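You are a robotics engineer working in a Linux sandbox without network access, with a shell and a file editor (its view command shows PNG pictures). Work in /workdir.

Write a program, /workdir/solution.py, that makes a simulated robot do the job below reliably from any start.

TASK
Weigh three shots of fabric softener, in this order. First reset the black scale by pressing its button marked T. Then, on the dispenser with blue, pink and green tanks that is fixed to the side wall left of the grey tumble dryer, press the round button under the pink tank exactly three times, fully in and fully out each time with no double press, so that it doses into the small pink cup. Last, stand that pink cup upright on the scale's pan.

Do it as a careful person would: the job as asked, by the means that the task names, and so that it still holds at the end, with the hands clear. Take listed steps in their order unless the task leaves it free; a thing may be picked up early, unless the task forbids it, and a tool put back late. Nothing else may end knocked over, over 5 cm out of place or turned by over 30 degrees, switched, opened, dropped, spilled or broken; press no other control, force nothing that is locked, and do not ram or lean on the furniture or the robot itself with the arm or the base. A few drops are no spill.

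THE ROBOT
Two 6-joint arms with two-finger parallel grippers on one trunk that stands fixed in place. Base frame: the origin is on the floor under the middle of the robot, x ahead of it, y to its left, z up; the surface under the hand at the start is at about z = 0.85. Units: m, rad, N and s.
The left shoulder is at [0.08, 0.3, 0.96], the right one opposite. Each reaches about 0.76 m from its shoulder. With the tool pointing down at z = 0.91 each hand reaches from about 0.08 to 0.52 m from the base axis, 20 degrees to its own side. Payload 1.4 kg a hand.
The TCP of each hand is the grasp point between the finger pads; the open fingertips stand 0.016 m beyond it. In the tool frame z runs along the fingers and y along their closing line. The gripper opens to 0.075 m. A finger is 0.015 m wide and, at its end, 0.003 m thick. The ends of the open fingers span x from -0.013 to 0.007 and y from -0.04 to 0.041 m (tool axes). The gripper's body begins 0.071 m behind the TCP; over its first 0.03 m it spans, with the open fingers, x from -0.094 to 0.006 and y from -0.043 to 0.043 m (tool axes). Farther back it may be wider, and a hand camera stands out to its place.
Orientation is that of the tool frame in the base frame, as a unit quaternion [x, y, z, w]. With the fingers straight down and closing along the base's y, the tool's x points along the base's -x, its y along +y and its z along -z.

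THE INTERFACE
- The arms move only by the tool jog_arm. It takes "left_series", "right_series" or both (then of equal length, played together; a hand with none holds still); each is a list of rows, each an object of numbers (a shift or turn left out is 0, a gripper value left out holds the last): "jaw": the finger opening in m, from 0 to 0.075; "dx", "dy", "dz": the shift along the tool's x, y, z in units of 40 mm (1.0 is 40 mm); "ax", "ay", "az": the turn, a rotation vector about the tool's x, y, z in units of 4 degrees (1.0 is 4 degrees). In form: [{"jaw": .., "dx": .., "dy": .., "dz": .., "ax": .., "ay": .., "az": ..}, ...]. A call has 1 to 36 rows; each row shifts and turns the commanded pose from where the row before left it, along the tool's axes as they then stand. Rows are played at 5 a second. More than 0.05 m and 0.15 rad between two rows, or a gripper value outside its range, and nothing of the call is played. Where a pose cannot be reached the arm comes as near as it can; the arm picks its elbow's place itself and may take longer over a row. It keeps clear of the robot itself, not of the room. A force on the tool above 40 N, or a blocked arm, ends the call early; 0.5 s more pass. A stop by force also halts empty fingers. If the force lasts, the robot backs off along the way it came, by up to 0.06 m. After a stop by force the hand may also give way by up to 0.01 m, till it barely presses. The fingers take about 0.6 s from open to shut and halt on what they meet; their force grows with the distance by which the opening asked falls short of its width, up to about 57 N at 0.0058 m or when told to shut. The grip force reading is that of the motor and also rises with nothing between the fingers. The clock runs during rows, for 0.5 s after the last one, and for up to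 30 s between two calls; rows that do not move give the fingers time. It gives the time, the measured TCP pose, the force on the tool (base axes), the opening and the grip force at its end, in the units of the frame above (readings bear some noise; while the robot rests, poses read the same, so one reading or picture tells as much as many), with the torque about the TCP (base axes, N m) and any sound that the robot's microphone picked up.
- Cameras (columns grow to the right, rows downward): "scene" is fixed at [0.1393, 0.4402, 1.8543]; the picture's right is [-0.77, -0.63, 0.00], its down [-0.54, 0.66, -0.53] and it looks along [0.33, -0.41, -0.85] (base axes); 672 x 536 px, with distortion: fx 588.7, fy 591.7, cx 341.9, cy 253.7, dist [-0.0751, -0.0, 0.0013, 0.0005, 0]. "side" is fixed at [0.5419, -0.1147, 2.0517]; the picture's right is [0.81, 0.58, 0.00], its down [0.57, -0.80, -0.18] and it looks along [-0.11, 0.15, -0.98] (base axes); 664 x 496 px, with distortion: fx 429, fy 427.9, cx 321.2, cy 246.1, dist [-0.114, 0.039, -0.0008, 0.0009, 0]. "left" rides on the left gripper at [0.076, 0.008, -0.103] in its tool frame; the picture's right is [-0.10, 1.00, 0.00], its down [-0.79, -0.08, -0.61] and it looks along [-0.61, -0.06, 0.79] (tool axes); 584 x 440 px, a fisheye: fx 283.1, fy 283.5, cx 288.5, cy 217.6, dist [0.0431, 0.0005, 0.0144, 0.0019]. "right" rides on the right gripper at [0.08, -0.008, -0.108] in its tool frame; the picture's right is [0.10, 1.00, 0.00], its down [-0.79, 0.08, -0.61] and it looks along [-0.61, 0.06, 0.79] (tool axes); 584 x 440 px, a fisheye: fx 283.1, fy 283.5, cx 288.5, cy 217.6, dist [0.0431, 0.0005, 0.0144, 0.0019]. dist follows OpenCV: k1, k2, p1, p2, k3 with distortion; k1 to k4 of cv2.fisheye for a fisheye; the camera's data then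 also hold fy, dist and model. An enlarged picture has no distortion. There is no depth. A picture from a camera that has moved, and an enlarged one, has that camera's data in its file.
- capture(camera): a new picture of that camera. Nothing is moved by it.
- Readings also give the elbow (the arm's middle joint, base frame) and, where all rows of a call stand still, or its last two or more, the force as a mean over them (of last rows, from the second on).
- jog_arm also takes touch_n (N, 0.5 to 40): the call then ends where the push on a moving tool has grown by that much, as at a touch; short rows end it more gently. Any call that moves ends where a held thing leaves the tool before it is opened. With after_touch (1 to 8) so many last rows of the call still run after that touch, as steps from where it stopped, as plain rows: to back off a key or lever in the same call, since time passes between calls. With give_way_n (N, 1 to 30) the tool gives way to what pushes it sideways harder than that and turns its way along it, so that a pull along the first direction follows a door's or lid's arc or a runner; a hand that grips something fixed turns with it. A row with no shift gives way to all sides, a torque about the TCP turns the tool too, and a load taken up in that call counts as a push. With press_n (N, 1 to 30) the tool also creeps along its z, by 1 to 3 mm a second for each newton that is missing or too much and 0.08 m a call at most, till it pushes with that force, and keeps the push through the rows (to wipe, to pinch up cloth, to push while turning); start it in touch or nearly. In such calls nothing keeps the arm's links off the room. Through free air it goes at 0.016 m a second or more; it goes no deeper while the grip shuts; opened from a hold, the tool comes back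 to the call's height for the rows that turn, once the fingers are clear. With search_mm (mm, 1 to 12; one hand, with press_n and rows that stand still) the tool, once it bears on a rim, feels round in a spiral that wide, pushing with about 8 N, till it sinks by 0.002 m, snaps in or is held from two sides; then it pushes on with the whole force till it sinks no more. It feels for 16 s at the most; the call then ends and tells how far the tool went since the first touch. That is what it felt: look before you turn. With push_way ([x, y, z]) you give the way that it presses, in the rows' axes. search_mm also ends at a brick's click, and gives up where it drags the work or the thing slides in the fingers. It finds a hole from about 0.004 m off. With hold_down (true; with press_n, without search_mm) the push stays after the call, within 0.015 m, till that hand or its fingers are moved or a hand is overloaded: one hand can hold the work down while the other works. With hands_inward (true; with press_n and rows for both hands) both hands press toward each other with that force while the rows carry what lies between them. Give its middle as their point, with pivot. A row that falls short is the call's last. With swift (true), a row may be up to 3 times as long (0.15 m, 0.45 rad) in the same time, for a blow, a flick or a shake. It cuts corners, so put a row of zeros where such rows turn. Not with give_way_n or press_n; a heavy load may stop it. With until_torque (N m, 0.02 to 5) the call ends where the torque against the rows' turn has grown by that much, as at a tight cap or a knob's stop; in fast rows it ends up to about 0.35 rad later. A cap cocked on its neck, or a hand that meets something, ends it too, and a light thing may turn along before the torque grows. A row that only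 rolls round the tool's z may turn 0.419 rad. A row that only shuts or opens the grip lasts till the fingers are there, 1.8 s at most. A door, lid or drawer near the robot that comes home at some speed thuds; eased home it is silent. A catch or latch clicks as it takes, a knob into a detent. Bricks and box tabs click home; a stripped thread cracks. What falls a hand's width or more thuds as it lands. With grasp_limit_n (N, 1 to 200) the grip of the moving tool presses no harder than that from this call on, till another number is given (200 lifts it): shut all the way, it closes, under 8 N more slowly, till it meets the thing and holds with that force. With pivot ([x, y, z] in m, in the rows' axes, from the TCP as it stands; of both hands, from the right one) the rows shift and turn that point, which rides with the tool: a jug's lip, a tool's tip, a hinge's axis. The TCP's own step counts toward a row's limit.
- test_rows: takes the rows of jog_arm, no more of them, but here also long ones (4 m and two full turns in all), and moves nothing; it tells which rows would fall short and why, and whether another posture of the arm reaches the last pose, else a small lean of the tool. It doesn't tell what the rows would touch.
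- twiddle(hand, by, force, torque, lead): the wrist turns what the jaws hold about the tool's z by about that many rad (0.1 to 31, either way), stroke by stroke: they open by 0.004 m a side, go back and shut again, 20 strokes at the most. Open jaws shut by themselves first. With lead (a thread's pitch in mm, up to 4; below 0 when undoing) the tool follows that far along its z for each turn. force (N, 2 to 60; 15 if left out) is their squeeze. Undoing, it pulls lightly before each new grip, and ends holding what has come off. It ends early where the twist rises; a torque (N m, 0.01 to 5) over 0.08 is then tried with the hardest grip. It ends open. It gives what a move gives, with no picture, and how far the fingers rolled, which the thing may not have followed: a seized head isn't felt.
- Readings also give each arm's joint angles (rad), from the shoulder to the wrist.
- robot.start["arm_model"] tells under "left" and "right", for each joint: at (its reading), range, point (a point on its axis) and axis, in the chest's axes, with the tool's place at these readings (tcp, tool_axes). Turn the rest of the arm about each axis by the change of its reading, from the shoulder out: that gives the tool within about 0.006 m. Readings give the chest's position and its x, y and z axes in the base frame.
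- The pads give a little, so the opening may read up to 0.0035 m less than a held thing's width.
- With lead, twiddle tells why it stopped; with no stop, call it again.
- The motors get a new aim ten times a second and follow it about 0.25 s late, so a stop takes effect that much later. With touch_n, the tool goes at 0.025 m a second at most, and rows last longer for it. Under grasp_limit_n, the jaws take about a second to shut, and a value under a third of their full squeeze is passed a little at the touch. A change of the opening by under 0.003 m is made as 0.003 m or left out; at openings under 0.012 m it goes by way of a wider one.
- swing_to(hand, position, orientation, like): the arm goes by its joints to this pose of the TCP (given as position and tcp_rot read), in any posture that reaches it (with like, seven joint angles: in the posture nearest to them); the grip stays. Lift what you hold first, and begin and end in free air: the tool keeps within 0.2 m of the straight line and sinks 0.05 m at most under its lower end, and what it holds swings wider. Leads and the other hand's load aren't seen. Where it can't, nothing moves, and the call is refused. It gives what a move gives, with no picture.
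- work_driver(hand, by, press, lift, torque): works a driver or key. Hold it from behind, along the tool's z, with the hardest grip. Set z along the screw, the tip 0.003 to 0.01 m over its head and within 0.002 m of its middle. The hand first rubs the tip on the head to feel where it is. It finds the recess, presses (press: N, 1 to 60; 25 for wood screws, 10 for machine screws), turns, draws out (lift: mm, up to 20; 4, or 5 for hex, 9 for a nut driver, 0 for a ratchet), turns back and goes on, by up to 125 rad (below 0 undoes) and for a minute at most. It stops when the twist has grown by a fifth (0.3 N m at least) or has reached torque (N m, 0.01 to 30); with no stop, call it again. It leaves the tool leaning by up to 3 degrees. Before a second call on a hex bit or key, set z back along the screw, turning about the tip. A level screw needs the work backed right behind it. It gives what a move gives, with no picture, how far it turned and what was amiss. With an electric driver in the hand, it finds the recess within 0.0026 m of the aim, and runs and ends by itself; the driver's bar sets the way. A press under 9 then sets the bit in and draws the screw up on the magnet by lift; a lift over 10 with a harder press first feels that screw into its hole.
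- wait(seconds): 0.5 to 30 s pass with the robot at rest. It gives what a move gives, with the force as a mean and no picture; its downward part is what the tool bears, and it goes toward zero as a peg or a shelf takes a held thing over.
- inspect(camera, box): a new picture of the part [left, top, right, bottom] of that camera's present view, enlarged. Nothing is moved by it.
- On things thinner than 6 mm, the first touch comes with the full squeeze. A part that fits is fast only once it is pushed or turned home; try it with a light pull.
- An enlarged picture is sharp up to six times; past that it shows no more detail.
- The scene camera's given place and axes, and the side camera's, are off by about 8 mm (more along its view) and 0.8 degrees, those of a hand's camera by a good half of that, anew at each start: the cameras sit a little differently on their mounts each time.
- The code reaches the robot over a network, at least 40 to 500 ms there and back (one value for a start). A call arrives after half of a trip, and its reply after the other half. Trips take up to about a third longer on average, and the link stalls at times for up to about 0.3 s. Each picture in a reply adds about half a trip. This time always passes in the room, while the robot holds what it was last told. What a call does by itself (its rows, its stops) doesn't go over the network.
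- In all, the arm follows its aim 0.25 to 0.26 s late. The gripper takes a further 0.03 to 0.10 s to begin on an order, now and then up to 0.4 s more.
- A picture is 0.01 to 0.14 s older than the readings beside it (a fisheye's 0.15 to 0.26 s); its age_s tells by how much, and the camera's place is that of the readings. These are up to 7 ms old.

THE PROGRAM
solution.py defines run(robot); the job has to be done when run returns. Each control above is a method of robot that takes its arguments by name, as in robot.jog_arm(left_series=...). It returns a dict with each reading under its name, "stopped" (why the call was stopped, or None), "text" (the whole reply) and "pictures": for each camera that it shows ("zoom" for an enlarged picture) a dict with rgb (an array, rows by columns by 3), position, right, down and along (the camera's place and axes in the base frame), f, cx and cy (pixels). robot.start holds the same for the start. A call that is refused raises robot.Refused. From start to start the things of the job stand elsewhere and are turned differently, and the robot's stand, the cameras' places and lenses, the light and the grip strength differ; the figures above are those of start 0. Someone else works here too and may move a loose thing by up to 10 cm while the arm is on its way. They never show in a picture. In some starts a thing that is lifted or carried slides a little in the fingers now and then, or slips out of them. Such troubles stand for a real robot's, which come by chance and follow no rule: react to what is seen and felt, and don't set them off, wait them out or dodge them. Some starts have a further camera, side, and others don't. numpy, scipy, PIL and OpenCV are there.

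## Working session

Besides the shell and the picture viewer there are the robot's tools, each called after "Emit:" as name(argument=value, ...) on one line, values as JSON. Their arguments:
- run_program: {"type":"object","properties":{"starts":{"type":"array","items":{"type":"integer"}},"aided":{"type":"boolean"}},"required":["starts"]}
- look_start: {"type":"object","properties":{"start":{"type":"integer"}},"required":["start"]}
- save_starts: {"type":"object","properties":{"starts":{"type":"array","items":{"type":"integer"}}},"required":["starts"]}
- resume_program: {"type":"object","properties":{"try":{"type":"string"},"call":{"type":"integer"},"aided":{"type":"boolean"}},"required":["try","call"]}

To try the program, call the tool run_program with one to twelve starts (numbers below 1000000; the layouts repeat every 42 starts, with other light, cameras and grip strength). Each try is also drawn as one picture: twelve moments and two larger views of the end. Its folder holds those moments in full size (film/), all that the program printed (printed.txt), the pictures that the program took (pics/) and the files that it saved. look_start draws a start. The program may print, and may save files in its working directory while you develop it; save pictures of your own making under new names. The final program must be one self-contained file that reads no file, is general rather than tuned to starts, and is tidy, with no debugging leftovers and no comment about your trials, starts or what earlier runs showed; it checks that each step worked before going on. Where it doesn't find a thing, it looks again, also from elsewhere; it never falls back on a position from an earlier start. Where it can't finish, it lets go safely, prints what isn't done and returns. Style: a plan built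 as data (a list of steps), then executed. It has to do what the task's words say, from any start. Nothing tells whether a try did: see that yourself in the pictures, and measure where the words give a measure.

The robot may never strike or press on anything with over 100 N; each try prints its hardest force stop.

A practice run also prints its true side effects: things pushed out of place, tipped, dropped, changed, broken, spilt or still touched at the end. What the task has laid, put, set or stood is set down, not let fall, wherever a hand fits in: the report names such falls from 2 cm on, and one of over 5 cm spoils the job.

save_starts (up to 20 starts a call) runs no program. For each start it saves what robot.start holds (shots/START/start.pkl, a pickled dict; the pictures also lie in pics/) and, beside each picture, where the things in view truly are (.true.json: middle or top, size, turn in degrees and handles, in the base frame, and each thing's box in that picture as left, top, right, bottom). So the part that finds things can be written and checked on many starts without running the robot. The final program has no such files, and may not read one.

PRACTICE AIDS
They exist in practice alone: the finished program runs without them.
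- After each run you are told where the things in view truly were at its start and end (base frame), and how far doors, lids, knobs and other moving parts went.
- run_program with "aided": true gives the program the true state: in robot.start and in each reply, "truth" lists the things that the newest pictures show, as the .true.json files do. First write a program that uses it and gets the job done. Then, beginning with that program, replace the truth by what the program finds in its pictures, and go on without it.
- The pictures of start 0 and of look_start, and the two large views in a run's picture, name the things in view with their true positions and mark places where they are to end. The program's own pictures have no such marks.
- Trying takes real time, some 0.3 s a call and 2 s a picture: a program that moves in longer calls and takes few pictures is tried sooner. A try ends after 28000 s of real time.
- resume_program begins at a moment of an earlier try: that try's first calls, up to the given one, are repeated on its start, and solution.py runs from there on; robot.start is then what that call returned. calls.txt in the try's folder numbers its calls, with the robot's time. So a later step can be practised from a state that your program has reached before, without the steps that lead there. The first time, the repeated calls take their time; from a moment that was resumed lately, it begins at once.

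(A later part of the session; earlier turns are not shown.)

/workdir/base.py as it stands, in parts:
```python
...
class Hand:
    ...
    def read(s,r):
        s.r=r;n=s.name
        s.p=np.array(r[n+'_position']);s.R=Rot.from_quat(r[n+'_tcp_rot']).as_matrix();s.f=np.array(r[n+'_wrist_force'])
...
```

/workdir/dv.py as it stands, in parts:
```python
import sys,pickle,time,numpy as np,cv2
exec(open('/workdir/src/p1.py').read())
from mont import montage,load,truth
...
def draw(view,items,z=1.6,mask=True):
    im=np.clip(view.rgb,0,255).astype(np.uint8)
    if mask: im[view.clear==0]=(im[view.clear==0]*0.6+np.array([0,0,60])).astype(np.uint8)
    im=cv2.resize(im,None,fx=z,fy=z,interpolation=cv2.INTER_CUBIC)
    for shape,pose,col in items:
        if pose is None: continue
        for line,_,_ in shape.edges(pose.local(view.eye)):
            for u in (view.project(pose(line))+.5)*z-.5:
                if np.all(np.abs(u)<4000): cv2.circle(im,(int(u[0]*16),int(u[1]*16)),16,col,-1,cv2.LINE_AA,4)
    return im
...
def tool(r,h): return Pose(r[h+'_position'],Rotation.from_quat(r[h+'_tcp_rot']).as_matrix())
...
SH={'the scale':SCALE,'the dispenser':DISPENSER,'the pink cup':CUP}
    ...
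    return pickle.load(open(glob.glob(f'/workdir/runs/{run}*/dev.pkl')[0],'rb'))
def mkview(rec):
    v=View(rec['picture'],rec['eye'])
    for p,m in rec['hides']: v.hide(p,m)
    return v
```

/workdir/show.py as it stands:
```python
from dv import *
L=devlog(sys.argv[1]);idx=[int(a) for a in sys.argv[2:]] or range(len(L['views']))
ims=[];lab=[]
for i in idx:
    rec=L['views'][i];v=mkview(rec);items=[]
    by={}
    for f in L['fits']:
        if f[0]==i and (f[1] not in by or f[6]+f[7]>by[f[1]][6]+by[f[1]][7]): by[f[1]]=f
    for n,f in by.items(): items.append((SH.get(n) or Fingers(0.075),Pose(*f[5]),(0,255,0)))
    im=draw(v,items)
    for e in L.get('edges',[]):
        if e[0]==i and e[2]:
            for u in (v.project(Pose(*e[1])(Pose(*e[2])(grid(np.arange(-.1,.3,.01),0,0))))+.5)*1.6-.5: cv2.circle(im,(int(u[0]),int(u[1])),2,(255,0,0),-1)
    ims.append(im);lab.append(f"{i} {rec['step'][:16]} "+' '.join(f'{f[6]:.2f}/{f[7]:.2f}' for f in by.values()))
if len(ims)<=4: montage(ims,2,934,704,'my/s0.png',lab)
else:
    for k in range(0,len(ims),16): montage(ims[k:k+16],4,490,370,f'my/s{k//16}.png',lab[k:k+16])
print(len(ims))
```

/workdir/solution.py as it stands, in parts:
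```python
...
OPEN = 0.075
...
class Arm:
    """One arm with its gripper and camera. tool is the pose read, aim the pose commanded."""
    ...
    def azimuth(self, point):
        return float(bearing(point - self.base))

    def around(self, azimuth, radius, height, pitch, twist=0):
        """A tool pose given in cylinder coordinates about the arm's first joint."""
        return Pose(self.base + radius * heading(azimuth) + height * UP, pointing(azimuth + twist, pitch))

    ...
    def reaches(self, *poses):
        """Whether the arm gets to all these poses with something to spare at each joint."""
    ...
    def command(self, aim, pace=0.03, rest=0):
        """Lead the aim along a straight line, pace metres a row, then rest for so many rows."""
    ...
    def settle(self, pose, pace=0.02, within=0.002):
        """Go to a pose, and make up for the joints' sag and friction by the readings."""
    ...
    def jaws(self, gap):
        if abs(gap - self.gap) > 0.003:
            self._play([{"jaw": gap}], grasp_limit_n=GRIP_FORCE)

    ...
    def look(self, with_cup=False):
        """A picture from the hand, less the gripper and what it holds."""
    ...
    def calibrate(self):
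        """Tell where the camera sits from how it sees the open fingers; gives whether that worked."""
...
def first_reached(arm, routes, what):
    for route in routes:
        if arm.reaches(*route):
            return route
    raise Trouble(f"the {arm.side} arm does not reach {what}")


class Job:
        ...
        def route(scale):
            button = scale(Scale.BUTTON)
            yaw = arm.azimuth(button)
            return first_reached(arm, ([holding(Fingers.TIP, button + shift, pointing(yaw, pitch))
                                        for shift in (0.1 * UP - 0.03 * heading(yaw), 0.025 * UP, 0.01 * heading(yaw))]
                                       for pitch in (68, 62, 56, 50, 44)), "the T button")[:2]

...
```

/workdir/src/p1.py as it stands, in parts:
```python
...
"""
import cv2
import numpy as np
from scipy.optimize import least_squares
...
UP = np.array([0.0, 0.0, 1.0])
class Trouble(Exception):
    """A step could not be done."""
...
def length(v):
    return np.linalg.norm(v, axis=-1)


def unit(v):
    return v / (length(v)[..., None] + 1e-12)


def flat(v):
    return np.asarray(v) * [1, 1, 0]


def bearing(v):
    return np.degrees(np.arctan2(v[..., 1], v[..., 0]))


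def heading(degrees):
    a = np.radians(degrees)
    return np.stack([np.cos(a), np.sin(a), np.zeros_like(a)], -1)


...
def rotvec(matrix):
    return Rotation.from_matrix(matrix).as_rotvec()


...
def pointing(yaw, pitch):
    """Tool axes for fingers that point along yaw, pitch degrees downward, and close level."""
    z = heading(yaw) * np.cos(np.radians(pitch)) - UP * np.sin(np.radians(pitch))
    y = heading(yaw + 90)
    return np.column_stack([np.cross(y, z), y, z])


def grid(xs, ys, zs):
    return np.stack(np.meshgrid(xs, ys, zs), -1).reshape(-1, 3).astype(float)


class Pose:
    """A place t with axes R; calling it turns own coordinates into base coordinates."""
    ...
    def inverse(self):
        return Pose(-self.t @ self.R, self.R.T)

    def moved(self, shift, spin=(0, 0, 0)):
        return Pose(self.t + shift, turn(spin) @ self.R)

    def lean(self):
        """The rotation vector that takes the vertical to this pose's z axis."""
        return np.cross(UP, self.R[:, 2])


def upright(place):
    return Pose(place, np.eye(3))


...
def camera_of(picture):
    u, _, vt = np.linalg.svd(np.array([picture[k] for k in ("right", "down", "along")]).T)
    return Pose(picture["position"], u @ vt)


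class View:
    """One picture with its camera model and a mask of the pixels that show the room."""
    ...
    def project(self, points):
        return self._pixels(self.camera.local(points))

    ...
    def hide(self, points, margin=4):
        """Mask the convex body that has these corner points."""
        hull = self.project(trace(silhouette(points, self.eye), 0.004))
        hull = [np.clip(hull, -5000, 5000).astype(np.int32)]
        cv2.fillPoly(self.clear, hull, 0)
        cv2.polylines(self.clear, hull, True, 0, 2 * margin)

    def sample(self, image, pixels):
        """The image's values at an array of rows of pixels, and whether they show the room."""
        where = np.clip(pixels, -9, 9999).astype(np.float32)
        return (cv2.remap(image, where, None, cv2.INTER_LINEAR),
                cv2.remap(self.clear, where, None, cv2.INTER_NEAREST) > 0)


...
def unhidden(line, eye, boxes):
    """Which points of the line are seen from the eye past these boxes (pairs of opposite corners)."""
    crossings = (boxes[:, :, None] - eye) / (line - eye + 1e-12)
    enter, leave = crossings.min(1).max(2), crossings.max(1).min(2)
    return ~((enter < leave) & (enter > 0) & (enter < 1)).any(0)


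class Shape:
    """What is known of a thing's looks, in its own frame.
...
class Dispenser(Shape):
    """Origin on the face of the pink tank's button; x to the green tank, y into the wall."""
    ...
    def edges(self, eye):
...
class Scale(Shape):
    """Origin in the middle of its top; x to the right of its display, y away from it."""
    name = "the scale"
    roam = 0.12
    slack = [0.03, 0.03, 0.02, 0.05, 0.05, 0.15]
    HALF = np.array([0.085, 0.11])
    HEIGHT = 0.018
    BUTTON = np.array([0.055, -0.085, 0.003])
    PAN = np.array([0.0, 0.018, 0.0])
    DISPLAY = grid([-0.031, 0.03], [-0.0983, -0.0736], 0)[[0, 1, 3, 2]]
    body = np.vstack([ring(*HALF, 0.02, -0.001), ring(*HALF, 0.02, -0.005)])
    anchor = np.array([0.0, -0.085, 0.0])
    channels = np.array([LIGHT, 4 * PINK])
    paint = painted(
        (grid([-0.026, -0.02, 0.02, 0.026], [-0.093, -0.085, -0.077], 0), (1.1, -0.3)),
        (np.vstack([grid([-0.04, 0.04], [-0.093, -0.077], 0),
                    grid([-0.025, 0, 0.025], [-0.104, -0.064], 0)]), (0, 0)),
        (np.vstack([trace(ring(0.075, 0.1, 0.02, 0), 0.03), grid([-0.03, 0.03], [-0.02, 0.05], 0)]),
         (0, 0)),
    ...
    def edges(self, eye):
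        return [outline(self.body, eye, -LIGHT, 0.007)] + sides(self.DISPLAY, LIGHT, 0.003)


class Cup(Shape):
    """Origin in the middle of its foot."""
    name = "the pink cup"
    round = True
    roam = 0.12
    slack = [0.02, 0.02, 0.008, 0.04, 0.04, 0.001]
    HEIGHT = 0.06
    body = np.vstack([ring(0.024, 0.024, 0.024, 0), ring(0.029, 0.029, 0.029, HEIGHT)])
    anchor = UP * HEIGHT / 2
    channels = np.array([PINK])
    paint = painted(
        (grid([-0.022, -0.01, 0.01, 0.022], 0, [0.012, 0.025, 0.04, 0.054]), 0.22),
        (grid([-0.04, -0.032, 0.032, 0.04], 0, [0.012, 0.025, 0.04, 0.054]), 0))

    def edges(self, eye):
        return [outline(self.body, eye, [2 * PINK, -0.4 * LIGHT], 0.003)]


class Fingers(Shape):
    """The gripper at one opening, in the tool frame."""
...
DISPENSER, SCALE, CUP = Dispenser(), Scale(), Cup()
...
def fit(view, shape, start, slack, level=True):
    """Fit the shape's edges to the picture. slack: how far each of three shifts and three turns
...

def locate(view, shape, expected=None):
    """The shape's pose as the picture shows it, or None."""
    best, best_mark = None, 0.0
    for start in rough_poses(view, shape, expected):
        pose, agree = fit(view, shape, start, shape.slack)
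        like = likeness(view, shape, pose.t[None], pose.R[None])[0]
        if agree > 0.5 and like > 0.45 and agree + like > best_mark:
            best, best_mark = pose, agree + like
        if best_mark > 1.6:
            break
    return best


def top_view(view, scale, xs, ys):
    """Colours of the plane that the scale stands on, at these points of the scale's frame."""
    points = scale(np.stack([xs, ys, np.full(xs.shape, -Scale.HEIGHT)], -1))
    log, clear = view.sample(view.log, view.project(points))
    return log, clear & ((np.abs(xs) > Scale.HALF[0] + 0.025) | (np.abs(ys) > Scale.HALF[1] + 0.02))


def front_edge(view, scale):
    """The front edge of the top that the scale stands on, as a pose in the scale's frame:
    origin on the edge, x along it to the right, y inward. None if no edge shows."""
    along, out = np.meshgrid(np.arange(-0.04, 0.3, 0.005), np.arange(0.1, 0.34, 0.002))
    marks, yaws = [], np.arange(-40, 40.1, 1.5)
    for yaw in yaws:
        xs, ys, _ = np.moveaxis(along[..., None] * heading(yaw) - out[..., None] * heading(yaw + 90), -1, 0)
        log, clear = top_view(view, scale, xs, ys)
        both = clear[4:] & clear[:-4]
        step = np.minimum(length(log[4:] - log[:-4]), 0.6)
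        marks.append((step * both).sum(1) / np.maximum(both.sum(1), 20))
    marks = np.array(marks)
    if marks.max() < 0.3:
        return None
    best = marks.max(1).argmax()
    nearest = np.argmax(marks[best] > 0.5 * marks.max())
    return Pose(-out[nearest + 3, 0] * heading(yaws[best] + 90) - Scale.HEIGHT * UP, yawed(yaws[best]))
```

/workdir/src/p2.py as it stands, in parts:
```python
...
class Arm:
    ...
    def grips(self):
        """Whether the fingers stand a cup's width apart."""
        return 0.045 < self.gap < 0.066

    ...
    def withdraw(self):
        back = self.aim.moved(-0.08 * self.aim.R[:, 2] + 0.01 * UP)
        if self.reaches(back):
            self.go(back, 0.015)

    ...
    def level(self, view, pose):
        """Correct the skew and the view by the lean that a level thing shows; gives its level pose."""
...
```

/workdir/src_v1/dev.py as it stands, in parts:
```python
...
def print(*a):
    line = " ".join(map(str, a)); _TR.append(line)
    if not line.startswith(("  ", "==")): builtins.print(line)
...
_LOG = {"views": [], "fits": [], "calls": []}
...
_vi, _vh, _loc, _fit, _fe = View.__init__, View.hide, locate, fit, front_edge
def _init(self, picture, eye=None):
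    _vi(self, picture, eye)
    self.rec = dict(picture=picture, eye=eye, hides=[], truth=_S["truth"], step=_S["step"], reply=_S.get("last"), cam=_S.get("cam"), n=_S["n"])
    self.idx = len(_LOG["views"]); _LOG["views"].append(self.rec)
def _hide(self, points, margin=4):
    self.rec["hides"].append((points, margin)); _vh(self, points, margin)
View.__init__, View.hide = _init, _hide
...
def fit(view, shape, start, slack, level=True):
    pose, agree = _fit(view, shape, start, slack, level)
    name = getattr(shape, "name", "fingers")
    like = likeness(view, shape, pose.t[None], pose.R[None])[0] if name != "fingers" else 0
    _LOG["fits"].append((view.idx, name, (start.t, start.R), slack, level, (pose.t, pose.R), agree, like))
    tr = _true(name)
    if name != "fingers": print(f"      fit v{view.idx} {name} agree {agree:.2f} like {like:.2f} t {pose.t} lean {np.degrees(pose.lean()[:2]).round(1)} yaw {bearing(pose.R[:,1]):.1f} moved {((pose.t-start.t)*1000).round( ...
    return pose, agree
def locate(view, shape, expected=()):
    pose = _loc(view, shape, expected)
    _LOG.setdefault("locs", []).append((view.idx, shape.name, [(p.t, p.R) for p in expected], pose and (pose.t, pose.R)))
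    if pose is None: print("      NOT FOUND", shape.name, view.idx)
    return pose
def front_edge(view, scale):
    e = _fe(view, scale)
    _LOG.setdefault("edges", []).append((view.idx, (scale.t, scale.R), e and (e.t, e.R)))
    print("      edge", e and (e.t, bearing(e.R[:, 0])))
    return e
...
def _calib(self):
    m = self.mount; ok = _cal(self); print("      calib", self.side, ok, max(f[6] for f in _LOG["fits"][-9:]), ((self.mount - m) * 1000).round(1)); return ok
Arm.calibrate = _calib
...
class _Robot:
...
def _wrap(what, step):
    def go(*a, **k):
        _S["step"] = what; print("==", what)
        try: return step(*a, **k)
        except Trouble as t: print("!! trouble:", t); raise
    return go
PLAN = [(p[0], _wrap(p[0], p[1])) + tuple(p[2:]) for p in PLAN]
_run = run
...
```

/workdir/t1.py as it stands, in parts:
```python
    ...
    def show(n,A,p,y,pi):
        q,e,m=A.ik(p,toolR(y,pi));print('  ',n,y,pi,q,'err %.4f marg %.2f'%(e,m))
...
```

```bash
cd /workdir && cat > src/p3.py <<'E'


# ---------------------------------------------------------------- the job

GRIP_HEIGHT = 0.042  # of the grasp point over the cup's foot
HOVER = 0.02         # of the cup's foot over a surface that it is carried across
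SPOUT_PLAY = 0.01    # how far the cup may stand off its place under the spout


def holding(point, place, axes):
    """The tool pose with these axes that brings a point of the tool frame to a place."""
    return Pose(place - axes @ point, axes)


def pitch_of(pose):
    return np.degrees(np.arcsin(-pose.R[2, 2]))


def backed_off(pose):
    """Poses behind and above this one, to look from."""
    return [pose.moved(0.05 * UP + pose.R @ [0, aside, -back])
            for aside, back in ((0, 0.03), (0.05, 0.08), (-0.05, 0.08))]


def grasp_route(cup, yaw, pitch, look_pitch):
    """A pose to look at the cup from, one just short of it, and the one to grip it in."""
    point, axes = cup.t + GRIP_HEIGHT * UP, pointing(yaw, pitch)
    return [Pose(point - 0.1 * axes[:, 2] + 0.06 * UP, pointing(yaw, look_pitch)),
            Pose(point - 0.065 * axes[:, 2], axes), Pose(point, axes)]


def push(arm, button, way, most):
    """Push the shut fingertips on a button till it clicks, then home, and let it out again.
    Till the click, the aim goes no more than most past the tool. Gives whether it clicked."""
    start, clicked = arm.aim, False
    while not clicked and (arm.aim.t - arm.tool.t) @ way < most:
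        to_go = button - arm.tool(Fingers.TIP)
        if to_go @ way < -0.025:
            break
        aside = (to_go - (to_go @ way) * way) * (to_go @ way > 0.005)
        clicked = arm.command(arm.aim.moved(0.004 * way + 0.5 * aside))
    if clicked:
        arm.go(arm.aim.moved(0.013 * way), 0.004)
    arm.go(start.moved(-0.01 * way), 0.01)
    return clicked


class Job:
    """The steps of the job, and what is known of the room."""

    def __init__(self, robot):
        self.robot = robot
        self.left, self.right = Arm(robot, "left"), Arm(robot, "right")
        self.at = {}      # where each shape was seen last
        self.spot = None  # where the cup changes hands

    def over_tray(self, point):
        x, y, _ = self.at[DISPENSER].local(point)
        return abs(x) < Dispenser.TRAY[:, 0].max() and y > Dispenser.TRAY[:, 1].min()

    def over_scale(self, point):
        return np.all(np.abs(self.at[SCALE].local(point)[:2]) < Scale.HALF)

    def beneath(self, point):
        """The place under a point: on the tray, the scale or the dryer."""
        if self.over_tray(point):
            return flat(point) + self.at[DISPENSER](Dispenser.CUP_PLACE) * UP
        return flat(point) + (self.at[SCALE].t - Scale.HEIGHT * (not self.over_scale(point))) * UP

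    # ---- looking

    def see(self, arm, view, shape):
        """Note the shape's pose from a picture of this hand; gives whether it shows."""
        if shape is CUP and self.over_tray(self.at[CUP].t):
            self.see_tray(arm, view)
        pose = locate(view, shape, self.at.get(shape))
        if pose:
            self.at[shape] = upright(pose(CUP.anchor) - CUP.anchor) if shape is CUP else arm.level(view, pose)
        return bool(pose)

    def see_tray(self, arm, view):
        """From below, the tray hides part of the cup; from above, it tells where the spout is."""
        dispenser = self.at[DISPENSER]
        if dispenser.local(view.eye)[2] < Dispenser.CUP_PLACE[2] + 0.01:
            view.hide(dispenser(Dispenser.TRAY), 6)
            return
        pose, agree = fit(view, DISPENSER, dispenser, DISPENSER.slack)
        if agree > 0.6:
            self.at[DISPENSER] = arm.level(view, pose)

    def see_from_afar(self, shape):
        for camera in sorted({"scene", "side"} & set(self.robot.start["pictures"])):
            picture = self.robot.capture(camera=camera)["pictures"][camera]
            pose = locate(View(picture, camera_of(picture)), shape, self.at.get(shape))
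            if pose:
                self.at[shape] = pose.moved(0, -pose.lean())
                return True
        return False

    def seek(self, arm, shapes, lookouts):
        """Look from each of these poses in turn, and then through the fixed cameras."""
        for pose in filter(arm.reaches, lookouts):
            arm.go(pose)
            view = arm.look()
            if all(self.see(arm, view, shape) for shape in shapes):
                return
        for shape in shapes:
            if not self.see_from_afar(shape):
                raise Trouble(shape.name + " is not to be seen")

    def close_in(self, arm, shape, route):
        """Go through the poses that route gives for the shape's place, looking at each. Where the
        shape is gone or has been moved, back out and begin anew."""
        for _ in range(4):
            passed = []
            for number in range(len(route(self.at[shape]))):
                before = self.at[shape]
                passed.append(route(before)[number])
                arm.settle(passed[-1], within=0.003 if number else 0.01)
                seen = self.see(arm, arm.look(), shape)
                if not seen or length(self.at[shape].t - before.t) > (0.015 if number else 0.03):
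                    break
            else:
                return
            for pose in passed[-2::-1]:
                arm.go(pose, 0.02)
            if not seen:
                self.seek(arm, [shape], backed_off(passed[0]))
        raise Trouble(shape.name + " does not show where it is expected")

    # ---- routes: lists of tool poses

    def tare_route(self, scale):
        button = scale(Scale.BUTTON)
        yaw = self.right.azimuth(button)
        shifts = 0.1 * UP - 0.03 * heading(yaw), 0.025 * UP, 0.008 * heading(yaw)
        return self.right.first_reached(
            ([holding(Fingers.TIP, button + shift, pointing(yaw, pitch)) for shift in shifts]
             for pitch in (68, 62, 56, 50, 44, 38)), "the T button")[:2]

    def pump_route(self, dispenser):
        way = dispenser.R[:, 1]
        return self.left.first_reached(
            ([holding(Fingers.TIP, dispenser([0, depth, height]), pointing(bearing(way) - slant, pitch))
              for depth, height, pitch in ((-0.11, 0.07, 15), (-0.025, 0, 5), (0.03, 0, 5))]
             for slant in (5, 12, 20, 28)), "the dispenser's button")[:2]

    def tray_route(self, cup):
        """A cup far back on the tray is taken steeply, so that the gripper clears the tray's edge."""
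        dispenser = self.at[DISPENSER]
        pitch = 24 if dispenser.local(cup.t)[1] > Dispenser.CUP_PLACE[1] + SPOUT_PLAY else 6
        return self.left.first_reached(
            (grasp_route(cup, bearing(dispenser.R[:, 1]) - slant, pitch, 22) for slant in (8, 15, 22, 0)),
            "the cup on the tray")

    def spot_route(self, spot, pitch=6):
        """The left hand's way to a spot on the dryer; its low camera stays before the edge."""
        yaw = self.left.azimuth(spot)
        return [Pose(spot + (GRIP_HEIGHT + height) * UP + ahead * heading(yaw), pointing(yaw, pitch))
                for ahead, height in ((-0.12, 0.055), (0, HOVER), (0.012, 0))]

    def dryer_route(self, cup):
        """The cup is taken as steeply as the hand can still hold it over the pan."""
        arm, pan = self.right, self.at[SCALE](Scale.PAN)
        pitches = [pitch for pitch in (42, 38)
                   if arm.reaches(Pose(pan + 0.07 * UP, pointing(arm.azimuth(pan), pitch)))]
        return arm.first_reached((grasp_route(cup, arm.azimuth(cup.t), pitch, pitch + more)
                                  for pitch in pitches + [35] for more in (15, 8, 0)), "the cup")

    def pan_route(self, scale):
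        arm, pan = self.right, scale(Scale.PAN)
        yaw = arm.azimuth(pan)
        axes = pointing(yaw, pitch_of(arm.trail[0]))
        return arm.first_reached(
            ([holding(arm.held.t, pan + (ahead - short) * heading(yaw) + height * UP, axes)
              for ahead, height in ((-0.03, HOVER + 0.005), (0, HOVER), (0.008, HOVER))]
             for short in (0, 0.013, 0.026, 0.04)), "the pan")[:2]

    # ---- handling the cup

    def pick_up(self, arm, route, lift):
        arm.jaws(OPEN)
        self.close_in(arm, CUP, lambda cup: route(cup)[:2])
        grip = route(self.at[CUP])[2]
        arm.settle(grip, 0.015)
        arm.jaws(0)
        if not arm.grips():
            raise Trouble("the fingers do not close on the cup")
        arm.held, arm.trail = arm.tool.inverse() @ self.at[CUP], []
        arm.held.t[1] = 0
        arm.settle(grip.moved(lift * UP), 0.01, within=0.004)

    @staticmethod
    def check_hold(arm):
        """See how the cup sits in the fingers now."""
        slack = [0.008, 0.008, 0.008, 0.1, 0.1, 0.001]
        pose, agree = fit(arm.look(with_cup=True), CUP, arm.tool @ arm.held, slack, level=False)
        if agree > 0.6:
            arm.held = arm.tool.inverse() @ pose

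    def set_down(self, arm, place):
        """Lower the cup till the surface bears it, let go and draw the fingers back."""
        heights = [arm.tool.t[2]]
        while heights[-3:][0] - heights[-1] > 0.002 or heights[-1] - arm.aim.t[2] < 0.012:
            to_go = place - arm.tool(arm.held.t)
            if to_go[2] > 0.03:
                raise Trouble("nothing bears the cup")
            arm.command(arm.aim.moved(-0.004 * UP + 0.5 * flat(to_go) * (to_go[2] < -0.01)))
            heights.append(arm.tool.t[2])
        self.at[CUP], arm.held = upright(arm.tool(arm.held.t)), None
        arm.command(arm.aim.moved(0.006 * UP))
        arm.jaws(OPEN)
        arm.withdraw()

    def recover(self, arm):
        """After trouble: put the cup back if the hand still has it, and draw the hand back."""
        if arm.held:
            with suppress(Trouble):
                for pose in [arm.aim] + arm.trail[::-1]:
                    arm.go(pose, 0.02)
                self.set_down(arm, self.at[CUP].t)
                return
        if arm.held and arm.grips():
            raise Trouble("the cup cannot be put back")
        if arm.held:
            self.at[CUP], arm.held = upright(self.beneath(arm.tool(arm.held.t))), None
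        if arm.gap > 0.005:
            arm.jaws(OPEN)
        arm.withdraw()

    # ---- steps

    def draw_in(self, arm):
        arm.go(Pose(arm.base + 0.19 * heading(arm.azimuth(arm.tool.t)) + (arm.tool.t[2] + 0.04) * UP, arm.tool.R))

    def park(self, arm, place):
        arm.go(arm.around(*place))

    def find(self, arm, shape, places):
        lookouts = [arm.around(*place) for place in places]
        for pose in filter(arm.reaches, lookouts):
            arm.go(pose)
            if arm.calibrate():
                break
        arm.jaws(0)
        self.seek(arm, [shape], lookouts)

    def tare(self, arm):
        arm.jaws(0)
        self.close_in(arm, SCALE, self.tare_route)
        if not push(arm, self.at[SCALE](Scale.BUTTON), -UP, 0.028):
            raise Trouble("the T button does not click")
        arm.go(self.tare_route(self.at[SCALE])[0])

    def face_dispenser(self, arm):
        self.close_in(arm, DISPENSER, lambda dispenser: self.pump_route(dispenser)[:1])
        self.at[CUP] = upright(self.at[DISPENSER](Dispenser.CUP_PLACE))

    def cup_is_under_spout(self, arm):
        self.close_in(arm, CUP, lambda cup: self.tray_route(cup)[:1])
        return length(flat(self.at[DISPENSER].local(self.at[CUP].t) - Dispenser.CUP_PLACE)) < SPOUT_PLAY

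    def cup_under_spout(self, arm):
        if self.cup_is_under_spout(arm):
            return
        self.pick_up(arm, self.tray_route, 0.015)
        place = self.at[DISPENSER](Dispenser.CUP_PLACE)
        arm.settle(holding(arm.held.t, place + 0.015 * UP, arm.aim.R), 0.01)
        self.set_down(arm, place)
        if not self.cup_is_under_spout(arm):
            raise Trouble("the cup does not stand under the pink tank")

    def aim_at_pump(self, arm):
        arm.jaws(0)
        self.close_in(arm, DISPENSER, lambda dispenser: self.pump_route(dispenser)[1:])

    def press_pump(self, arm):
        if not push(arm, self.at[DISPENSER].t, self.at[DISPENSER].R[:, 1], 0.04):
            raise Trouble("the dispenser's button does not click")

    def choose_spot(self, arm):
        """Find a bare spot near the dryer's front edge that the left hand reaches."""
        patch = grid(*[np.linspace(-0.035, 0.035, 9)] * 2, 0)
        for place in ((0.33, 1.08, 68), (0.27, 1.12, 60), (0.38, 1.05, 72)):
            arm.go(arm.around(arm.azimuth(self.at[SCALE].t), *place))
            view = arm.look()
            edge = self.see(arm, view, SCALE) and front_edge(view, self.at[SCALE])
            for along in (0.21, 0.19, 0.17, 0.23, 0.15, 0.25, 0.27, -0.15, -0.17) if edge else ():
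                local = edge([along, 0.058, 0])
                log, clear = top_view(view, self.at[SCALE], (local + patch)[None])
                self.spot = self.at[SCALE](local)
                if clear.all() and np.ptp(log[0], axis=0).max() < 0.5 and self.left.reaches(*self.spot_route(self.spot)):
                    return
        raise Trouble("no bare spot for the cup shows on the dryer")

    def cup_to_dryer(self, arm):
        if not self.over_tray(self.at[CUP].t):
            return
        self.cup_under_spout(arm)
        self.pick_up(arm, self.tray_route, 0.015)
        before, over, _ = arm.first_reached([self.spot_route(self.spot, pitch_of(arm.aim))], "the dryer")
        arm.go(arm.aim.moved(-0.12 * unit(flat(arm.aim.R[:, 2]))), 0.015)
        arm.go(before, 0.025)
        self.check_hold(arm)
        arm.settle(holding(arm.held.t, self.spot + (HOVER + 0.01) * UP, over.R), within=0.004)
        self.set_down(arm, self.spot)

    def cup_is_on_pan(self, arm):
        if not self.over_scale(self.at[CUP].t):
            return False
        self.seek(arm, [SCALE, CUP], backed_off(arm.aim))
        return np.all(np.abs(self.at[SCALE].local(self.at[CUP].t) - Scale.PAN) < Scale.PAN_PLAY)

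    def cup_to_pan(self, arm):
        if self.cup_is_on_pan(arm):
            return
        self.pick_up(arm, self.dryer_route, Scale.HEIGHT + HOVER)
        self.check_hold(arm)
        self.close_in(arm, SCALE, self.pan_route)
        self.check_hold(arm)
        over = self.pan_route(self.at[SCALE])[-1]
        self.set_down(arm, over(arm.held.t) - HOVER * UP)
        if not self.cup_is_on_pan(arm):
            raise Trouble("the cup does not stand on the pan")


# ---------------------------------------------------------------- the plan

Step = namedtuple("Step", "what side action arguments tries", defaults=((), 3))

# Places of a hand: azimuth, radius and height about its arm's first joint, and the fingers' pitch.
SCALE_LOOKOUTS = [(0, 0.3, 1.1, 42), (-20, 0.25, 1.18, 35), (20, 0.3, 1.08, 55)]
DISPENSER_LOOKOUTS = [(-12, 0.25, 1.18, 18), (-35, 0.25, 1.1, 25), (5, 0.19, 1.2, 30)]

PLAN = [
    Step("draw the right hand in", "right", Job.draw_in),
    Step("find the scale", "right", Job.find, (SCALE, SCALE_LOOKOUTS)),
    Step("reset the scale", "right", Job.tare),
    Step("draw the left hand in", "left", Job.draw_in),
    Step("find the dispenser", "left", Job.find, (DISPENSER, DISPENSER_LOOKOUTS)),
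    Step("face the dispenser", "left", Job.face_dispenser),
    *[step for shot in (1, 2, 3) for step in (
        Step(f"have the cup under the pink tank for shot {shot}", "left", Job.cup_under_spout, tries=4),
        Step(f"aim at the button for shot {shot}", "left", Job.aim_at_pump),
        Step(f"press the button for shot {shot}", "left", Job.press_pump, tries=1))],
    Step("choose a spot on the dryer", "right", Job.choose_spot),
    Step("make way for the left hand", "right", Job.park, [(-60, 0.28, 1.12, 45)]),
    Step("stand the cup on the dryer", "left", Job.cup_to_dryer, tries=5),
    Step("take the left hand clear", "left", Job.park, [(-20, 0.28, 1.08, 30)]),
    Step("stand the cup on the pan", "right", Job.cup_to_pan, tries=5),
    Step("take the right hand clear", "right", Job.park, [(0, 0.3, 1.1, 50)]),
]


def carry_out(job, step):
    """Do a step; after trouble, make the hand safe and try again as often as the step allows."""
    arm = getattr(job, step.side)
    for tries_left in reversed(range(step.tries)):
        try:
            return step.action(job, arm, *step.arguments)
        except (Trouble, job.robot.Refused):
            job.recover(arm)
            if not tries_left:
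                raise


def run(robot):
    job = Job(robot)
    for number, step in enumerate(PLAN):
        try:
            carry_out(job, step)
        except (Trouble, robot.Refused) as trouble:
            print(f"Stopped: {trouble}. Not done: " + "; ".join(rest.what for rest in PLAN[number:]) + ".")
            return
    print("Done: the scale is reset, three shots are dosed and the cup stands on the pan.")
E
python3 - <<'E'
s=open('/workdir/src/p1.py').read()
s=s.replace('import cv2\n','from collections import namedtuple\nfrom contextlib import suppress\n\nimport cv2\n',1)
s=s.replace('''    PAN = np.array([0.0, 0.018, 0.0])
''','''    PAN = np.array([0.0, 0.018, 0.0])
    PAN_PLAY = np.array([0.046, 0.044, 0.012])  # how far off its middle the cup's foot may be
''')
a=s.index('def top_view'); b=s.index('def front_edge')
s=s[:a]+'''def top_view(view, scale, points):
    """Colours of the top that the scale stands on, under these points of the scale's frame."""
    log, clear = view.sample(view.log, view.project(scale(flat(points) - Scale.HEIGHT * UP)))
    return log, clear & (np.abs(points[..., :2]) > Scale.HALF + [0.025, 0.02]).any(-1)


'''+s[b:]
s=s.replace('''        xs, ys, _ = np.moveaxis(along[..., None] * heading(yaw) - out[..., None] * heading(yaw + 90), -1, 0)
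        log, clear = top_view(view, scale, xs, ys)
''','''        log, clear = top_view(view, scale, along[..., None] * heading(yaw) - out[..., None] * heading(yaw + 90))
''')
s=s.replace("slack = [0.02, 0.02, 0.008, 0.04, 0.04, 0.001]","slack = [0.02, 0.02, 0.008, 0.03, 0.03, 0.001]")
open('/workdir/src/p1.py','w').write(s)

d=open('/workdir/src/dev.py').read()
d=d.replace('''def _init(self, picture, eye=None):
    _vi(self, picture, eye)
    self.rec = dict(picture=picture, eye=eye,''','''def _init(self, picture, camera):
    _vi(self, picture, camera)
    self.rec = dict(picture=picture, camera=(camera.t, camera.R),''')
d=d.replace('''    self.rec["hides"].append((points, margin)); _vh(self, points, margin)''','''    self.rec["hides"].append((self.camera.local(points), margin)); _vh(self, points, margin)''')
d=d.replace('''slack, level, (pose.t, pose.R), agree, like))''','''slack, level, (pose.t, pose.R), agree, like, (view.camera.t, view.camera.R)))''')
d=d.replace('''def locate(view, shape, expected=()):''','''def locate(view, shape, expected=None):''')
d=d.replace('''[(p.t, p.R) for p in expected], pose and (pose.t, pose.R)))''','''expected and (expected.t, expected.R), pose and (pose.t, pose.R), (view.camera.t, view.camera.R)))''')
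d=d.replace("(view.idx, (scale.t, scale.R), e and (e.t, e.R))","(view.idx, (scale.t, scale.R), e and (e.t, e.R), (view.camera.t, view.camera.R))")
d=d.replace("((self.mount - m) * 1000)","((self.mount.t - m.t) * 1000)")
d=d.replace('''        except Trouble as t: print("!! trouble:", t); raise''','''        except Trouble as t: print("!! trouble:", what, t); raise''')
d=d.replace('''PLAN = [(p[0], _wrap(p[0], p[1])) + tuple(p[2:]) for p in PLAN]''','''PLAN = [p._replace(action=_wrap(p.what, p.action)) for p in PLAN]
_ch = Job.check_hold
def _check_hold(arm):
    h = arm.held; _ch(arm); print("      hold", (arm.held.t * 1000).round(1), "change", ((arm.held.t - h.t) * 1000).round(1), "lean", np.degrees((arm.tool @ arm.held).lean()[:2]).round(1))
Job.check_hold = staticmethod(_check_hold)
_cu = Job.cup_is_under_spout
def _cup_is_under(self, arm):
    ok = _cu(self, arm); print("      spout off", ((self.at[DISPENSER].local(self.at[CUP].t) - Dispenser.CUP_PLACE) * 1000).round(1), ok); return ok
Job.cup_is_under_spout = _cup_is_under
_cp = Job.cup_is_on_pan
def _cup_is_on(self, arm):
    ok = _cp(self, arm); print("      pan off", ((self.at[SCALE].local(self.at[CUP].t) - Scale.PAN) * 1000).round(1), ok); return ok
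Job.cup_is_on_pan = _cup_is_on
_push = push
def push(arm, button, way, most):
    n = len(_LOG["calls"]); ok = _push(arm, button, way, most); rs = [c[3] for c in _LOG["calls"][n:]]
    tips = [(Pose(r[arm.side + "_position"], Rotation.from_quat(r[arm.side + "_tcp_rot"]).as_matrix() @ arm.skew)(Fingers.TIP) - button) for r in rs]
    k = int(np.argmax([t @ way for t in tips]))
    print("      push", ok, "clicks", sum(r["text"].count("click") for r in rs), "tip", (tips[k] * 1000).round(1), "depth %.1f" % (tips[k] @ way * 1000), "force %.0f" % length(np.array(rs[k][arm.side + "_wrist_force"])), "skew", np.degrees(rotvec(arm.skew)).round(1))
    return ok''')
open('/workdir/src/dev.py','w').write(d)

v=open('/workdir/dv.py').read()
a=v.index('def mkview')
v=v[:a]+'''def mkview(rec,camera=None):
    if 'camera' not in rec:
        v=View(rec['picture'],camera_of(rec['picture']))
        if rec['eye'] is not None: v.camera.t=rec['eye']
        for p,m in rec['hides']: v.hide(p,m)
        return v
    v=View(rec['picture'],Pose(*(camera or rec['camera'])))
    for p,m in rec['hides']: v.hide(v.camera(p),m)
    return v
'''
v=v.replace('''        for line,_,_ in shape.edges(pose.local(view.eye)):
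''','''        for line,_,_ in shape.edges(pose.local(view.eye)):
            line=line[unhidden(line,pose.local(view.eye),getattr(shape,'blocks',Shape.blocks))]
''')
open('/workdir/dv.py','w').write(v)
w=open('/workdir/show.py').read()
w=w.replace("items.append((SH.get(n) or Fingers(0.075),Pose(*f[5]),(0,255,0)))","items.append((SH.get(n) or Fingers(0.075),v.camera@Pose(*f[8]).inverse()@Pose(*f[5]),(0,255,0)))")
w=w.replace("v.project(Pose(*e[1])(","v.project((v.camera@Pose(*e[3]).inverse()@Pose(*e[1]))(")
open('/workdir/show.py','w').write(w)
E
./build.sh && python3 -m pyflakes solution.py 2>&1 | head
```

```text
1130 solution.py
python3.13: No module named pyflakes
```

Emit:
run_program(starts=[31,15], aided=true)

```text
start 31: the program ran to its end; ended at 470 s after 319 calls; force stops 0; side effects: none; picture: runs/009_start31/film.png
truly, at the start (base frame, m): powder scale tare button middle [0.473, -0.296, 0.869], slid to -0.0 (shut 0.0, open 0.002); softener dispenser button middle [0.487, 0.233, 1.172], slid to -0.0 (shut 0.0, open 0.005); softener cup middle [0.501, 0.246, 1.03], turned -135.0 degrees; powder scale pan top [0.585, -0.331, 0.868], turned -135.0 degrees; washing machine soap drawer middle [0.094, -0.722, 0.77], slid to 0.0 (shut 0.0, open 0.2); tumble dryer program dial middle [0.333, -0.326, 0.776], turned to 0.0 degrees (shut 0.0, open 315.0); laundry capsule middle [0.085, -0.764, 0.859], turned -135.0 degrees; powder cup middle [0.594, -0.537, 0.88], turned -135.0 degrees; detergent dispenser button middle [0.427, 0.293, 1.172], slid to -0.0 (shut 0.0, open 0.005); laundry capsule middle [0.06, -0.817, 0.859], turned -115.0 degrees; hand vacuum middle [0.651, -0.65, 0.926], turned -135.0 degrees; hand vacuum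 power button middle [0.594, -0.707, 1.002], slid to -0.0 (shut 0.0, open 0.002); dehumidifier button middle [0.163, 0.332, 0.563], slid to -0.0 (shut 0.0, open 0.003); dehumidifier plug middle [0.26, 0.571, 0.7], turned -45.0 degrees; soap dispenser button middle [0.547, 0.173, 1.172], slid to -0.0 (shut 0.0, open 0.005); powder scale middle [0.573, -0.318, 0.859], turned -135.0 degrees
truly, at the end (base frame, m): powder scale tare button middle [0.473, -0.296, 0.869], slid to -0.0 (shut 0.0, open 0.002); softener dispenser button middle [0.487, 0.233, 1.172], slid to -0.0 (shut 0.0, open 0.005); softener cup middle [0.512, 0.241, 1.03], turned -139.0 degrees; powder scale pan top [0.585, -0.331, 0.868], turned -135.0 degrees; detergent dispenser button middle [0.427, 0.293, 1.172], slid to -0.0 (shut 0.0, open 0.005); soap dispenser button middle [0.547, 0.173, 1.172], slid to -0.0 (shut 0.0, open 0.005); laundry capsule middle [0.085, -0.764, 0.859], turned -135.0 degrees; laundry capsule middle [0.06, -0.817, 0.859], turned -115.0 degrees; washing machine soap drawer middle [0.094, -0.722, 0.77], slid to 0.0 (shut 0.0, open 0.2); laundry capsule middle [0.007, -0.841, 0.859], turned -95.0 degrees; tumble dryer program dial middle [0.333, -0.326, 0.776], turned to 0.0 degrees (shut 0.0, open 315.0); hand vacuum power button middle [0.594, -0.707, 1.002], slid to -0.0 (shut 0.0, open 0.002)
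truly, parts that move: powder scale tare button slides from 0 (shut) to 2 (open) mm: -0 at the start, -0 to 2 on the way, -0 at the end; softener dispenser button slides from 0 (shut) to 5 (open) mm: -0 at the start, -0 to 5 on the way, -0 at the end; washing machine soap drawer slides from 0 (shut) to 200 (open) mm: 0 at the start, 0 to 0 on the way, 0 at the end; tumble dryer program dial turns from 0 (shut) to 315 (open) degrees: 0 at the start, 0 to 0 on the way, 0 at the end; detergent dispenser button slides from 0 (shut) to 5 (open) mm: -0 at the start, -0 to -0 on the way, -0 at the end; hand vacuum power button slides from 0 (shut) to 2 (open) mm: -0 at the start, -0 to -0 on the way, -0 at the end; dehumidifier button slides from 0 (shut) to 3 (open) mm: -0 at the start, -0 to -0 on the way, -0 at the end; soap dispenser button slides from 0 (shut) to 5 (open) mm: -0 at the start, -0 to -0 on the way, -0 at the end
!! trouble: stand the cup on the dryer nothing bears the cup
!! trouble: stand the cup on the dryer nothing bears the cup
!! trouble: stand the cup on the dryer nothing bears the cup
!! trouble: stand the cup on the dryer nothing bears the cup
!! trouble: stand the cup on the dryer nothing bears the cup
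Stopped: nothing bears the cup. Not done: stand the cup on the dryer; take the left hand clear; stand the cup on the pan; take the right hand clear.

start 15: the program ran to its end; ended at 34 s after 24 calls; force stops 1, the hardest at 40 N; side effects: none; picture: runs/009_start15/film.png
truly, at the start (base frame, m): powder scale tare button middle [0.579, -0.12, 0.869], slid to -0.0 (shut 0.0, open 0.002); softener dispenser button middle [0.593, 0.409, 1.172], slid to -0.0 (shut 0.0, open 0.005); softener cup middle [0.607, 0.423, 1.03], turned -135.0 degrees; powder scale pan top [0.692, -0.154, 0.868], turned -135.0 degrees; tumble dryer power button middle [0.335, -0.264, 0.76], slid to -0.0 (shut 0.0, open 0.002); tumble dryer start button middle [0.261, -0.338, 0.76], slid to -0.0 (shut 0.0, open 0.002); tumble dryer program dial middle [0.439, -0.149, 0.776], turned to 0.0 degrees (shut 0.0, open 315.0); powder cup middle [0.7, -0.361, 0.88], turned -135.0 degrees; powder scale middle [0.679, -0.141, 0.859], turned -135.0 degrees; washing machine soap drawer middle [0.2, -0.546, 0.77], slid to 0.0 (shut 0.0, open 0.2); tumble dryer water tank middle [0.627, -0.078, 0.768], slid to 0.0 (shut 0.0, open 0.2); detergent dispenser button middle [0.533, 0.47, 1.172], slid to -0.0 (shut 0.0, open 0.005); soap dispenser button middle [0.653, 0.349, 1.172], slid to -0.0 (shut 0.0, open 0.005); hand vacuum middle [0.757, -0.473, 0.926], turned -135.0 degrees; hand vacuum power button middle [0.701, -0.53, 1.002], slid to -0.0 (shut 0.0, open 0.002); dehumidifier button middle [0.269, 0.509, 0.563], slid to -0.0 (shut 0.0, open 0.003)
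truly, at the end (base frame, m): powder scale tare button middle [0.579, -0.12, 0.869], slid to -0.0 (shut 0.0, open 0.002); softener dispenser button middle [0.593, 0.409, 1.172], slid to -0.0 (shut 0.0, open 0.005); softener cup middle [0.607, 0.423, 1.03], turned -135.0 degrees; powder scale pan top [0.692, -0.154, 0.868], turned -135.0 degrees; powder scale middle [0.679, -0.141, 0.859], turned -135.0 degrees; tumble dryer water tank middle [0.627, -0.078, 0.768], slid to 0.0 (shut 0.0, open 0.2); tumble dryer program dial middle [0.439, -0.149, 0.776], turned to 0.0 degrees (shut 0.0, open 315.0); powder cup middle [0.7, -0.361, 0.88], turned -135.0 degrees; tumble dryer power button middle [0.335, -0.264, 0.76], slid to -0.0 (shut 0.0, open 0.002); detergent dispenser button middle [0.533, 0.47, 1.172], slid to -0.0 (shut 0.0, open 0.005); soap dispenser button middle [0.653, 0.349, 1.172], slid to -0.0 (shut 0.0, open 0.005); dehumidifier button middle [0.269, 0.509, 0.563], slid to -0.0 (shut 0.0, open 0.003); hand vacuum middle [0.757, -0.473, 0.926], turned -135.0 degrees; tumble dryer start button middle [0.261, -0.338, 0.76], slid to -0.0 (shut 0.0, open 0.002); hand vacuum power button middle [0.701, -0.53, 1.002], slid to -0.0 (shut 0.0, open 0.002)
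truly, parts that move: powder scale tare button slides from 0 (shut) to 2 (open) mm: -0 at the start, -0 to -0 on the way, -0 at the end; softener dispenser button slides from 0 (shut) to 5 (open) mm: -0 at the start, -0 to -0 on the way, -0 at the end; tumble dryer power button slides from 0 (shut) to 2 (open) mm: -0 at the start, -0 to -0 on the way, -0 at the end; tumble dryer start button slides from 0 (shut) to 2 (open) mm: -0 at the start, -0 to -0 on the way, -0 at the end; tumble dryer program dial turns from 0 (shut) to 315 (open) degrees: 0 at the start, 0 to 0 on the way, 0 at the end; washing machine soap drawer slides from 0 (shut) to 200 (open) mm: 0 at the start, 0 to 0 on the way, 0 at the end; tumble dryer water tank slides from 0 (shut) to 200 (open) mm: 0 at the start, 0 to 0 on the way, 0 at the end; detergent dispenser button slides from 0 (shut) to 5 (open) mm: -0 at the start, -0 to -0 on the way, -0 at the end
!! trouble: reset the scale the right hand does not get where it should
!! trouble: reset the scale the right arm stopped (out of reach)
!! trouble: reset the scale the right arm stopped (stopped in row 2 (right hand): the force on the tool passed its limit at 40 N (the readings are from after the stop); the commanded pose is now the measured one)
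Stopped: the right arm stopped (stopped in row 2 (right hand): the force on the tool passed its limit at 40 N (the readings are from after the stop); the commanded pose is now the measured one). Not done: reset the scale; draw the left hand in; find the dispenser; face the dispenser; have the cup under the pink tank for shot 1; aim at the button for shot 1; press the button for shot 1; have the cup under the pink tank for shot 2; aim at the button for shot 2; press the button for shot 2; have the cup under the pink tank for shot 3; aim at the button for shot 3; press the button for shot 3; choose a spot on the dryer; make way for the left hand; stand the cup on the dryer; take the left hand clear; stand the cup on the pan; take the right hand clear.
```

```bash
cd /workdir && cut -c1-230 runs/009_start15/trace.txt | head -42
```

```text
== draw the right hand in
  1 t2.0 r n7 p [ 0.2524 -0.3004  0.9237] lag [-2.3  0.2  1.1] rot [ 0.  -0.2  0.1] f [3.4, -0.5, 0.6] gap 0.0749  
== find the scale
  2 t4.5 r n9 p [ 0.3601 -0.3012  1.0972] lag [0.  1.1 2.8] rot [ 0.  -1.2  0. ] f [0.8, -0.7, -0.8] gap 0.0749  
      calib right True 1.0 [-1.4 -4.3 -1.6]
  4 t10.1 r n1 p [ 0.3603 -0.3011  1.0995] lag [-0.2  1.   0.5] rot [-0.  -0.7 -0.1] f [-0.9, 0.8, -0.5] gap 0.0  
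  5 t11.1 r n2 p [ 0.3603 -0.3011  1.0995] lag [-0.2  1.   0.5] rot [-0.  -0.7 -0.1] f [0.2, -0.4, -0.3] gap 0.0  
      fit v1 the scale agree 1.00 like 0.94 t [ 0.6768 -0.1263  0.8881] lean [-1.9 -3. ] yaw -40.5 moved [ 26.  14. -12.] err [-2. 15. 20.]
== reset the scale
  7 t15.2 r n15 p [ 0.5372 -0.1195  1.0035] lag [-1.2  2.6 -5.8] rot [-0.3  1.1 -0.6] f [-11.5, -4.9, -4.9] gap 0.0  
      fit v2 the scale agree 0.18 like 0.07 t [ 0.6682 -0.116   0.8964] lean [ 0.3 -2.8] yaw -34.6 moved [ 3.  3. 18.] err [-11.  25.  28.]
      fit v2 the scale agree 1.00 like 0.97 t [ 0.6908 -0.1168  0.8926] lean [ 2.7 -2.2] yaw -40.9 moved [ 1. -2. -1.] err [12. 24. 25.]
  9 t17.4 r n6 p [ 0.5843 -0.1074  0.9378] lag [ 0.6 -1.2 -6.2] rot [-0.2  0.6  0.3] f [4.6, 1.4, 3.2] gap 0.0  
  10 t18.4 r n2 p [ 0.584  -0.1086  0.9183] lag [ 1.6 -1.2  7. ] rot [-0.3 -0.9  0.2] f [10.2, 5.2, 1.1] gap 0.0  
  11 t19.5 r n2 p [ 0.584  -0.109   0.9415] lag [ 2.5 -0.8 -2.9] rot [-0.3  0.3  0.2] f [-12.8, -5.1, -4.1] gap 0.0  
  12 t20.5 r n2 p [ 0.5856 -0.1092  0.9206] lag [ 1.9 -0.2  8.1] rot [-0.3 -1.1  0.1] f [8.6, 3.3, 2.4] gap 0.0  
  13 t21.6 r n2 p [ 0.5841 -0.1094  0.945 ] lag [ 2.7  0.6 -5.3] rot [-0.3  0.4  0.1] f [-12.5, -4.7, -4.1] gap 0.0  
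!! trouble: reset the scale the right hand does not get where it should
== reset the scale
  14 t23.3 r n5 p [ 0.5614 -0.1171  1.0029] lag [-4.6 -1.8  3.7] rot [-0.3  1.1  0.1] f [-15.9, -6.0, -8.6] gap 0.0  
      fit v3 the scale agree 1.00 like 0.97 t [ 0.6924 -0.1245  0.8888] lean [-0.5  0.3] yaw -41.1 moved [ 6. -2.  2.] err [13. 17. 21.]
  16 t25.4 r n6 p [ 0.5854 -0.1086  0.9082] lag [ 4.4 -1.7 25.6] rot [ 0.1 -3.9  0.2] f [15.2, 7.1, 1.4] gap 0.0  
  17 t26.6 r n3 p [ 0.5952 -0.1086  0.969 ] lag [-1.  -3.3 -9.6] rot [-0.   1.1  0. ] f [-2.9, -0.7, 0.3] gap 0.0  
  18 t27.9 r n3 p [ 0.5886 -0.1107  0.9189] lag [ 0.2 -2.9  5.3] rot [-0.  -0.8  0. ] f [9.6, 3.7, 2.4] gap 0.0  
  19 t28.9 r n2 p [ 0.5892 -0.111   0.9367] lag [ 0.8 -2.2  2.3] rot [ 0.1 -0.1  0. ] f [-3.1, 0.0, -1.4] gap 0.0  
  20 t29.9 r n2 p [ 0.5893 -0.1108  0.9366] lag [ 1.3 -1.6 -0.5] rot [ 0.1 -0.1  0. ] f [1.5, 1.1, 0.4] gap 0.0  
      fit v4 the scale agree 0.42 like 0.35 t [ 0.6989 -0.112   0.8715] lean [-1.5  1.5] yaw -41.3 moved [  6.  12. -18.] err [20. 29.  3.]
      fit v4 the scale agree 1.00 like 0.94 t [ 0.68   -0.1329  0.8735] lean [-1.   1.7] yaw -41.1 moved [3. 1. 1.] err [1. 8. 6.]
  22 t31.7 r n5 p [ 0.5673 -0.1163  1.0027] lag [0. 0. 0.] rot [0. 0. 0.] f [-5.8, -3.4, -0.8] gap 0.0  ["right hand out of reach, approached as far as the arm can: row 4 (row 4: the arm can't take that pose from this posture; sho
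!! trouble: reset the scale the right arm stopped (out of reach)
== reset the scale
  23 t33.0 r n3 p [ 0.556  -0.1239  0.9796] lag [-4.  -3.9 15.9] rot [ 0.2 -0.9  0.4] f [-4.3, -0.9, -3.1] gap 0.0  
  24 t34.1 r n2 p [ 0.5618 -0.1228  0.973 ] lag [0. 0. 0.] rot [0. 0. 0.] f [9.1, 2.6, 1.0] gap 0.0  ['stops so far: 1, the hardest at 40 N', 'stopped in row 2 (right hand): the force on the tool passed its limit at 40 N (the read
!! trouble: reset the scale the right arm stopped (stopped in row 2 (right hand): the force on the tool passed its limit at 40 N (the readings are from after the stop); the commanded pose is now the measured one)
Stopped: the right arm stopped (stopped in row 2 (right hand): the force on the tool passed its limit at 40 N (the readings are from after the stop); the commanded pose is now the measured one). Not done: reset the scale; draw the
```

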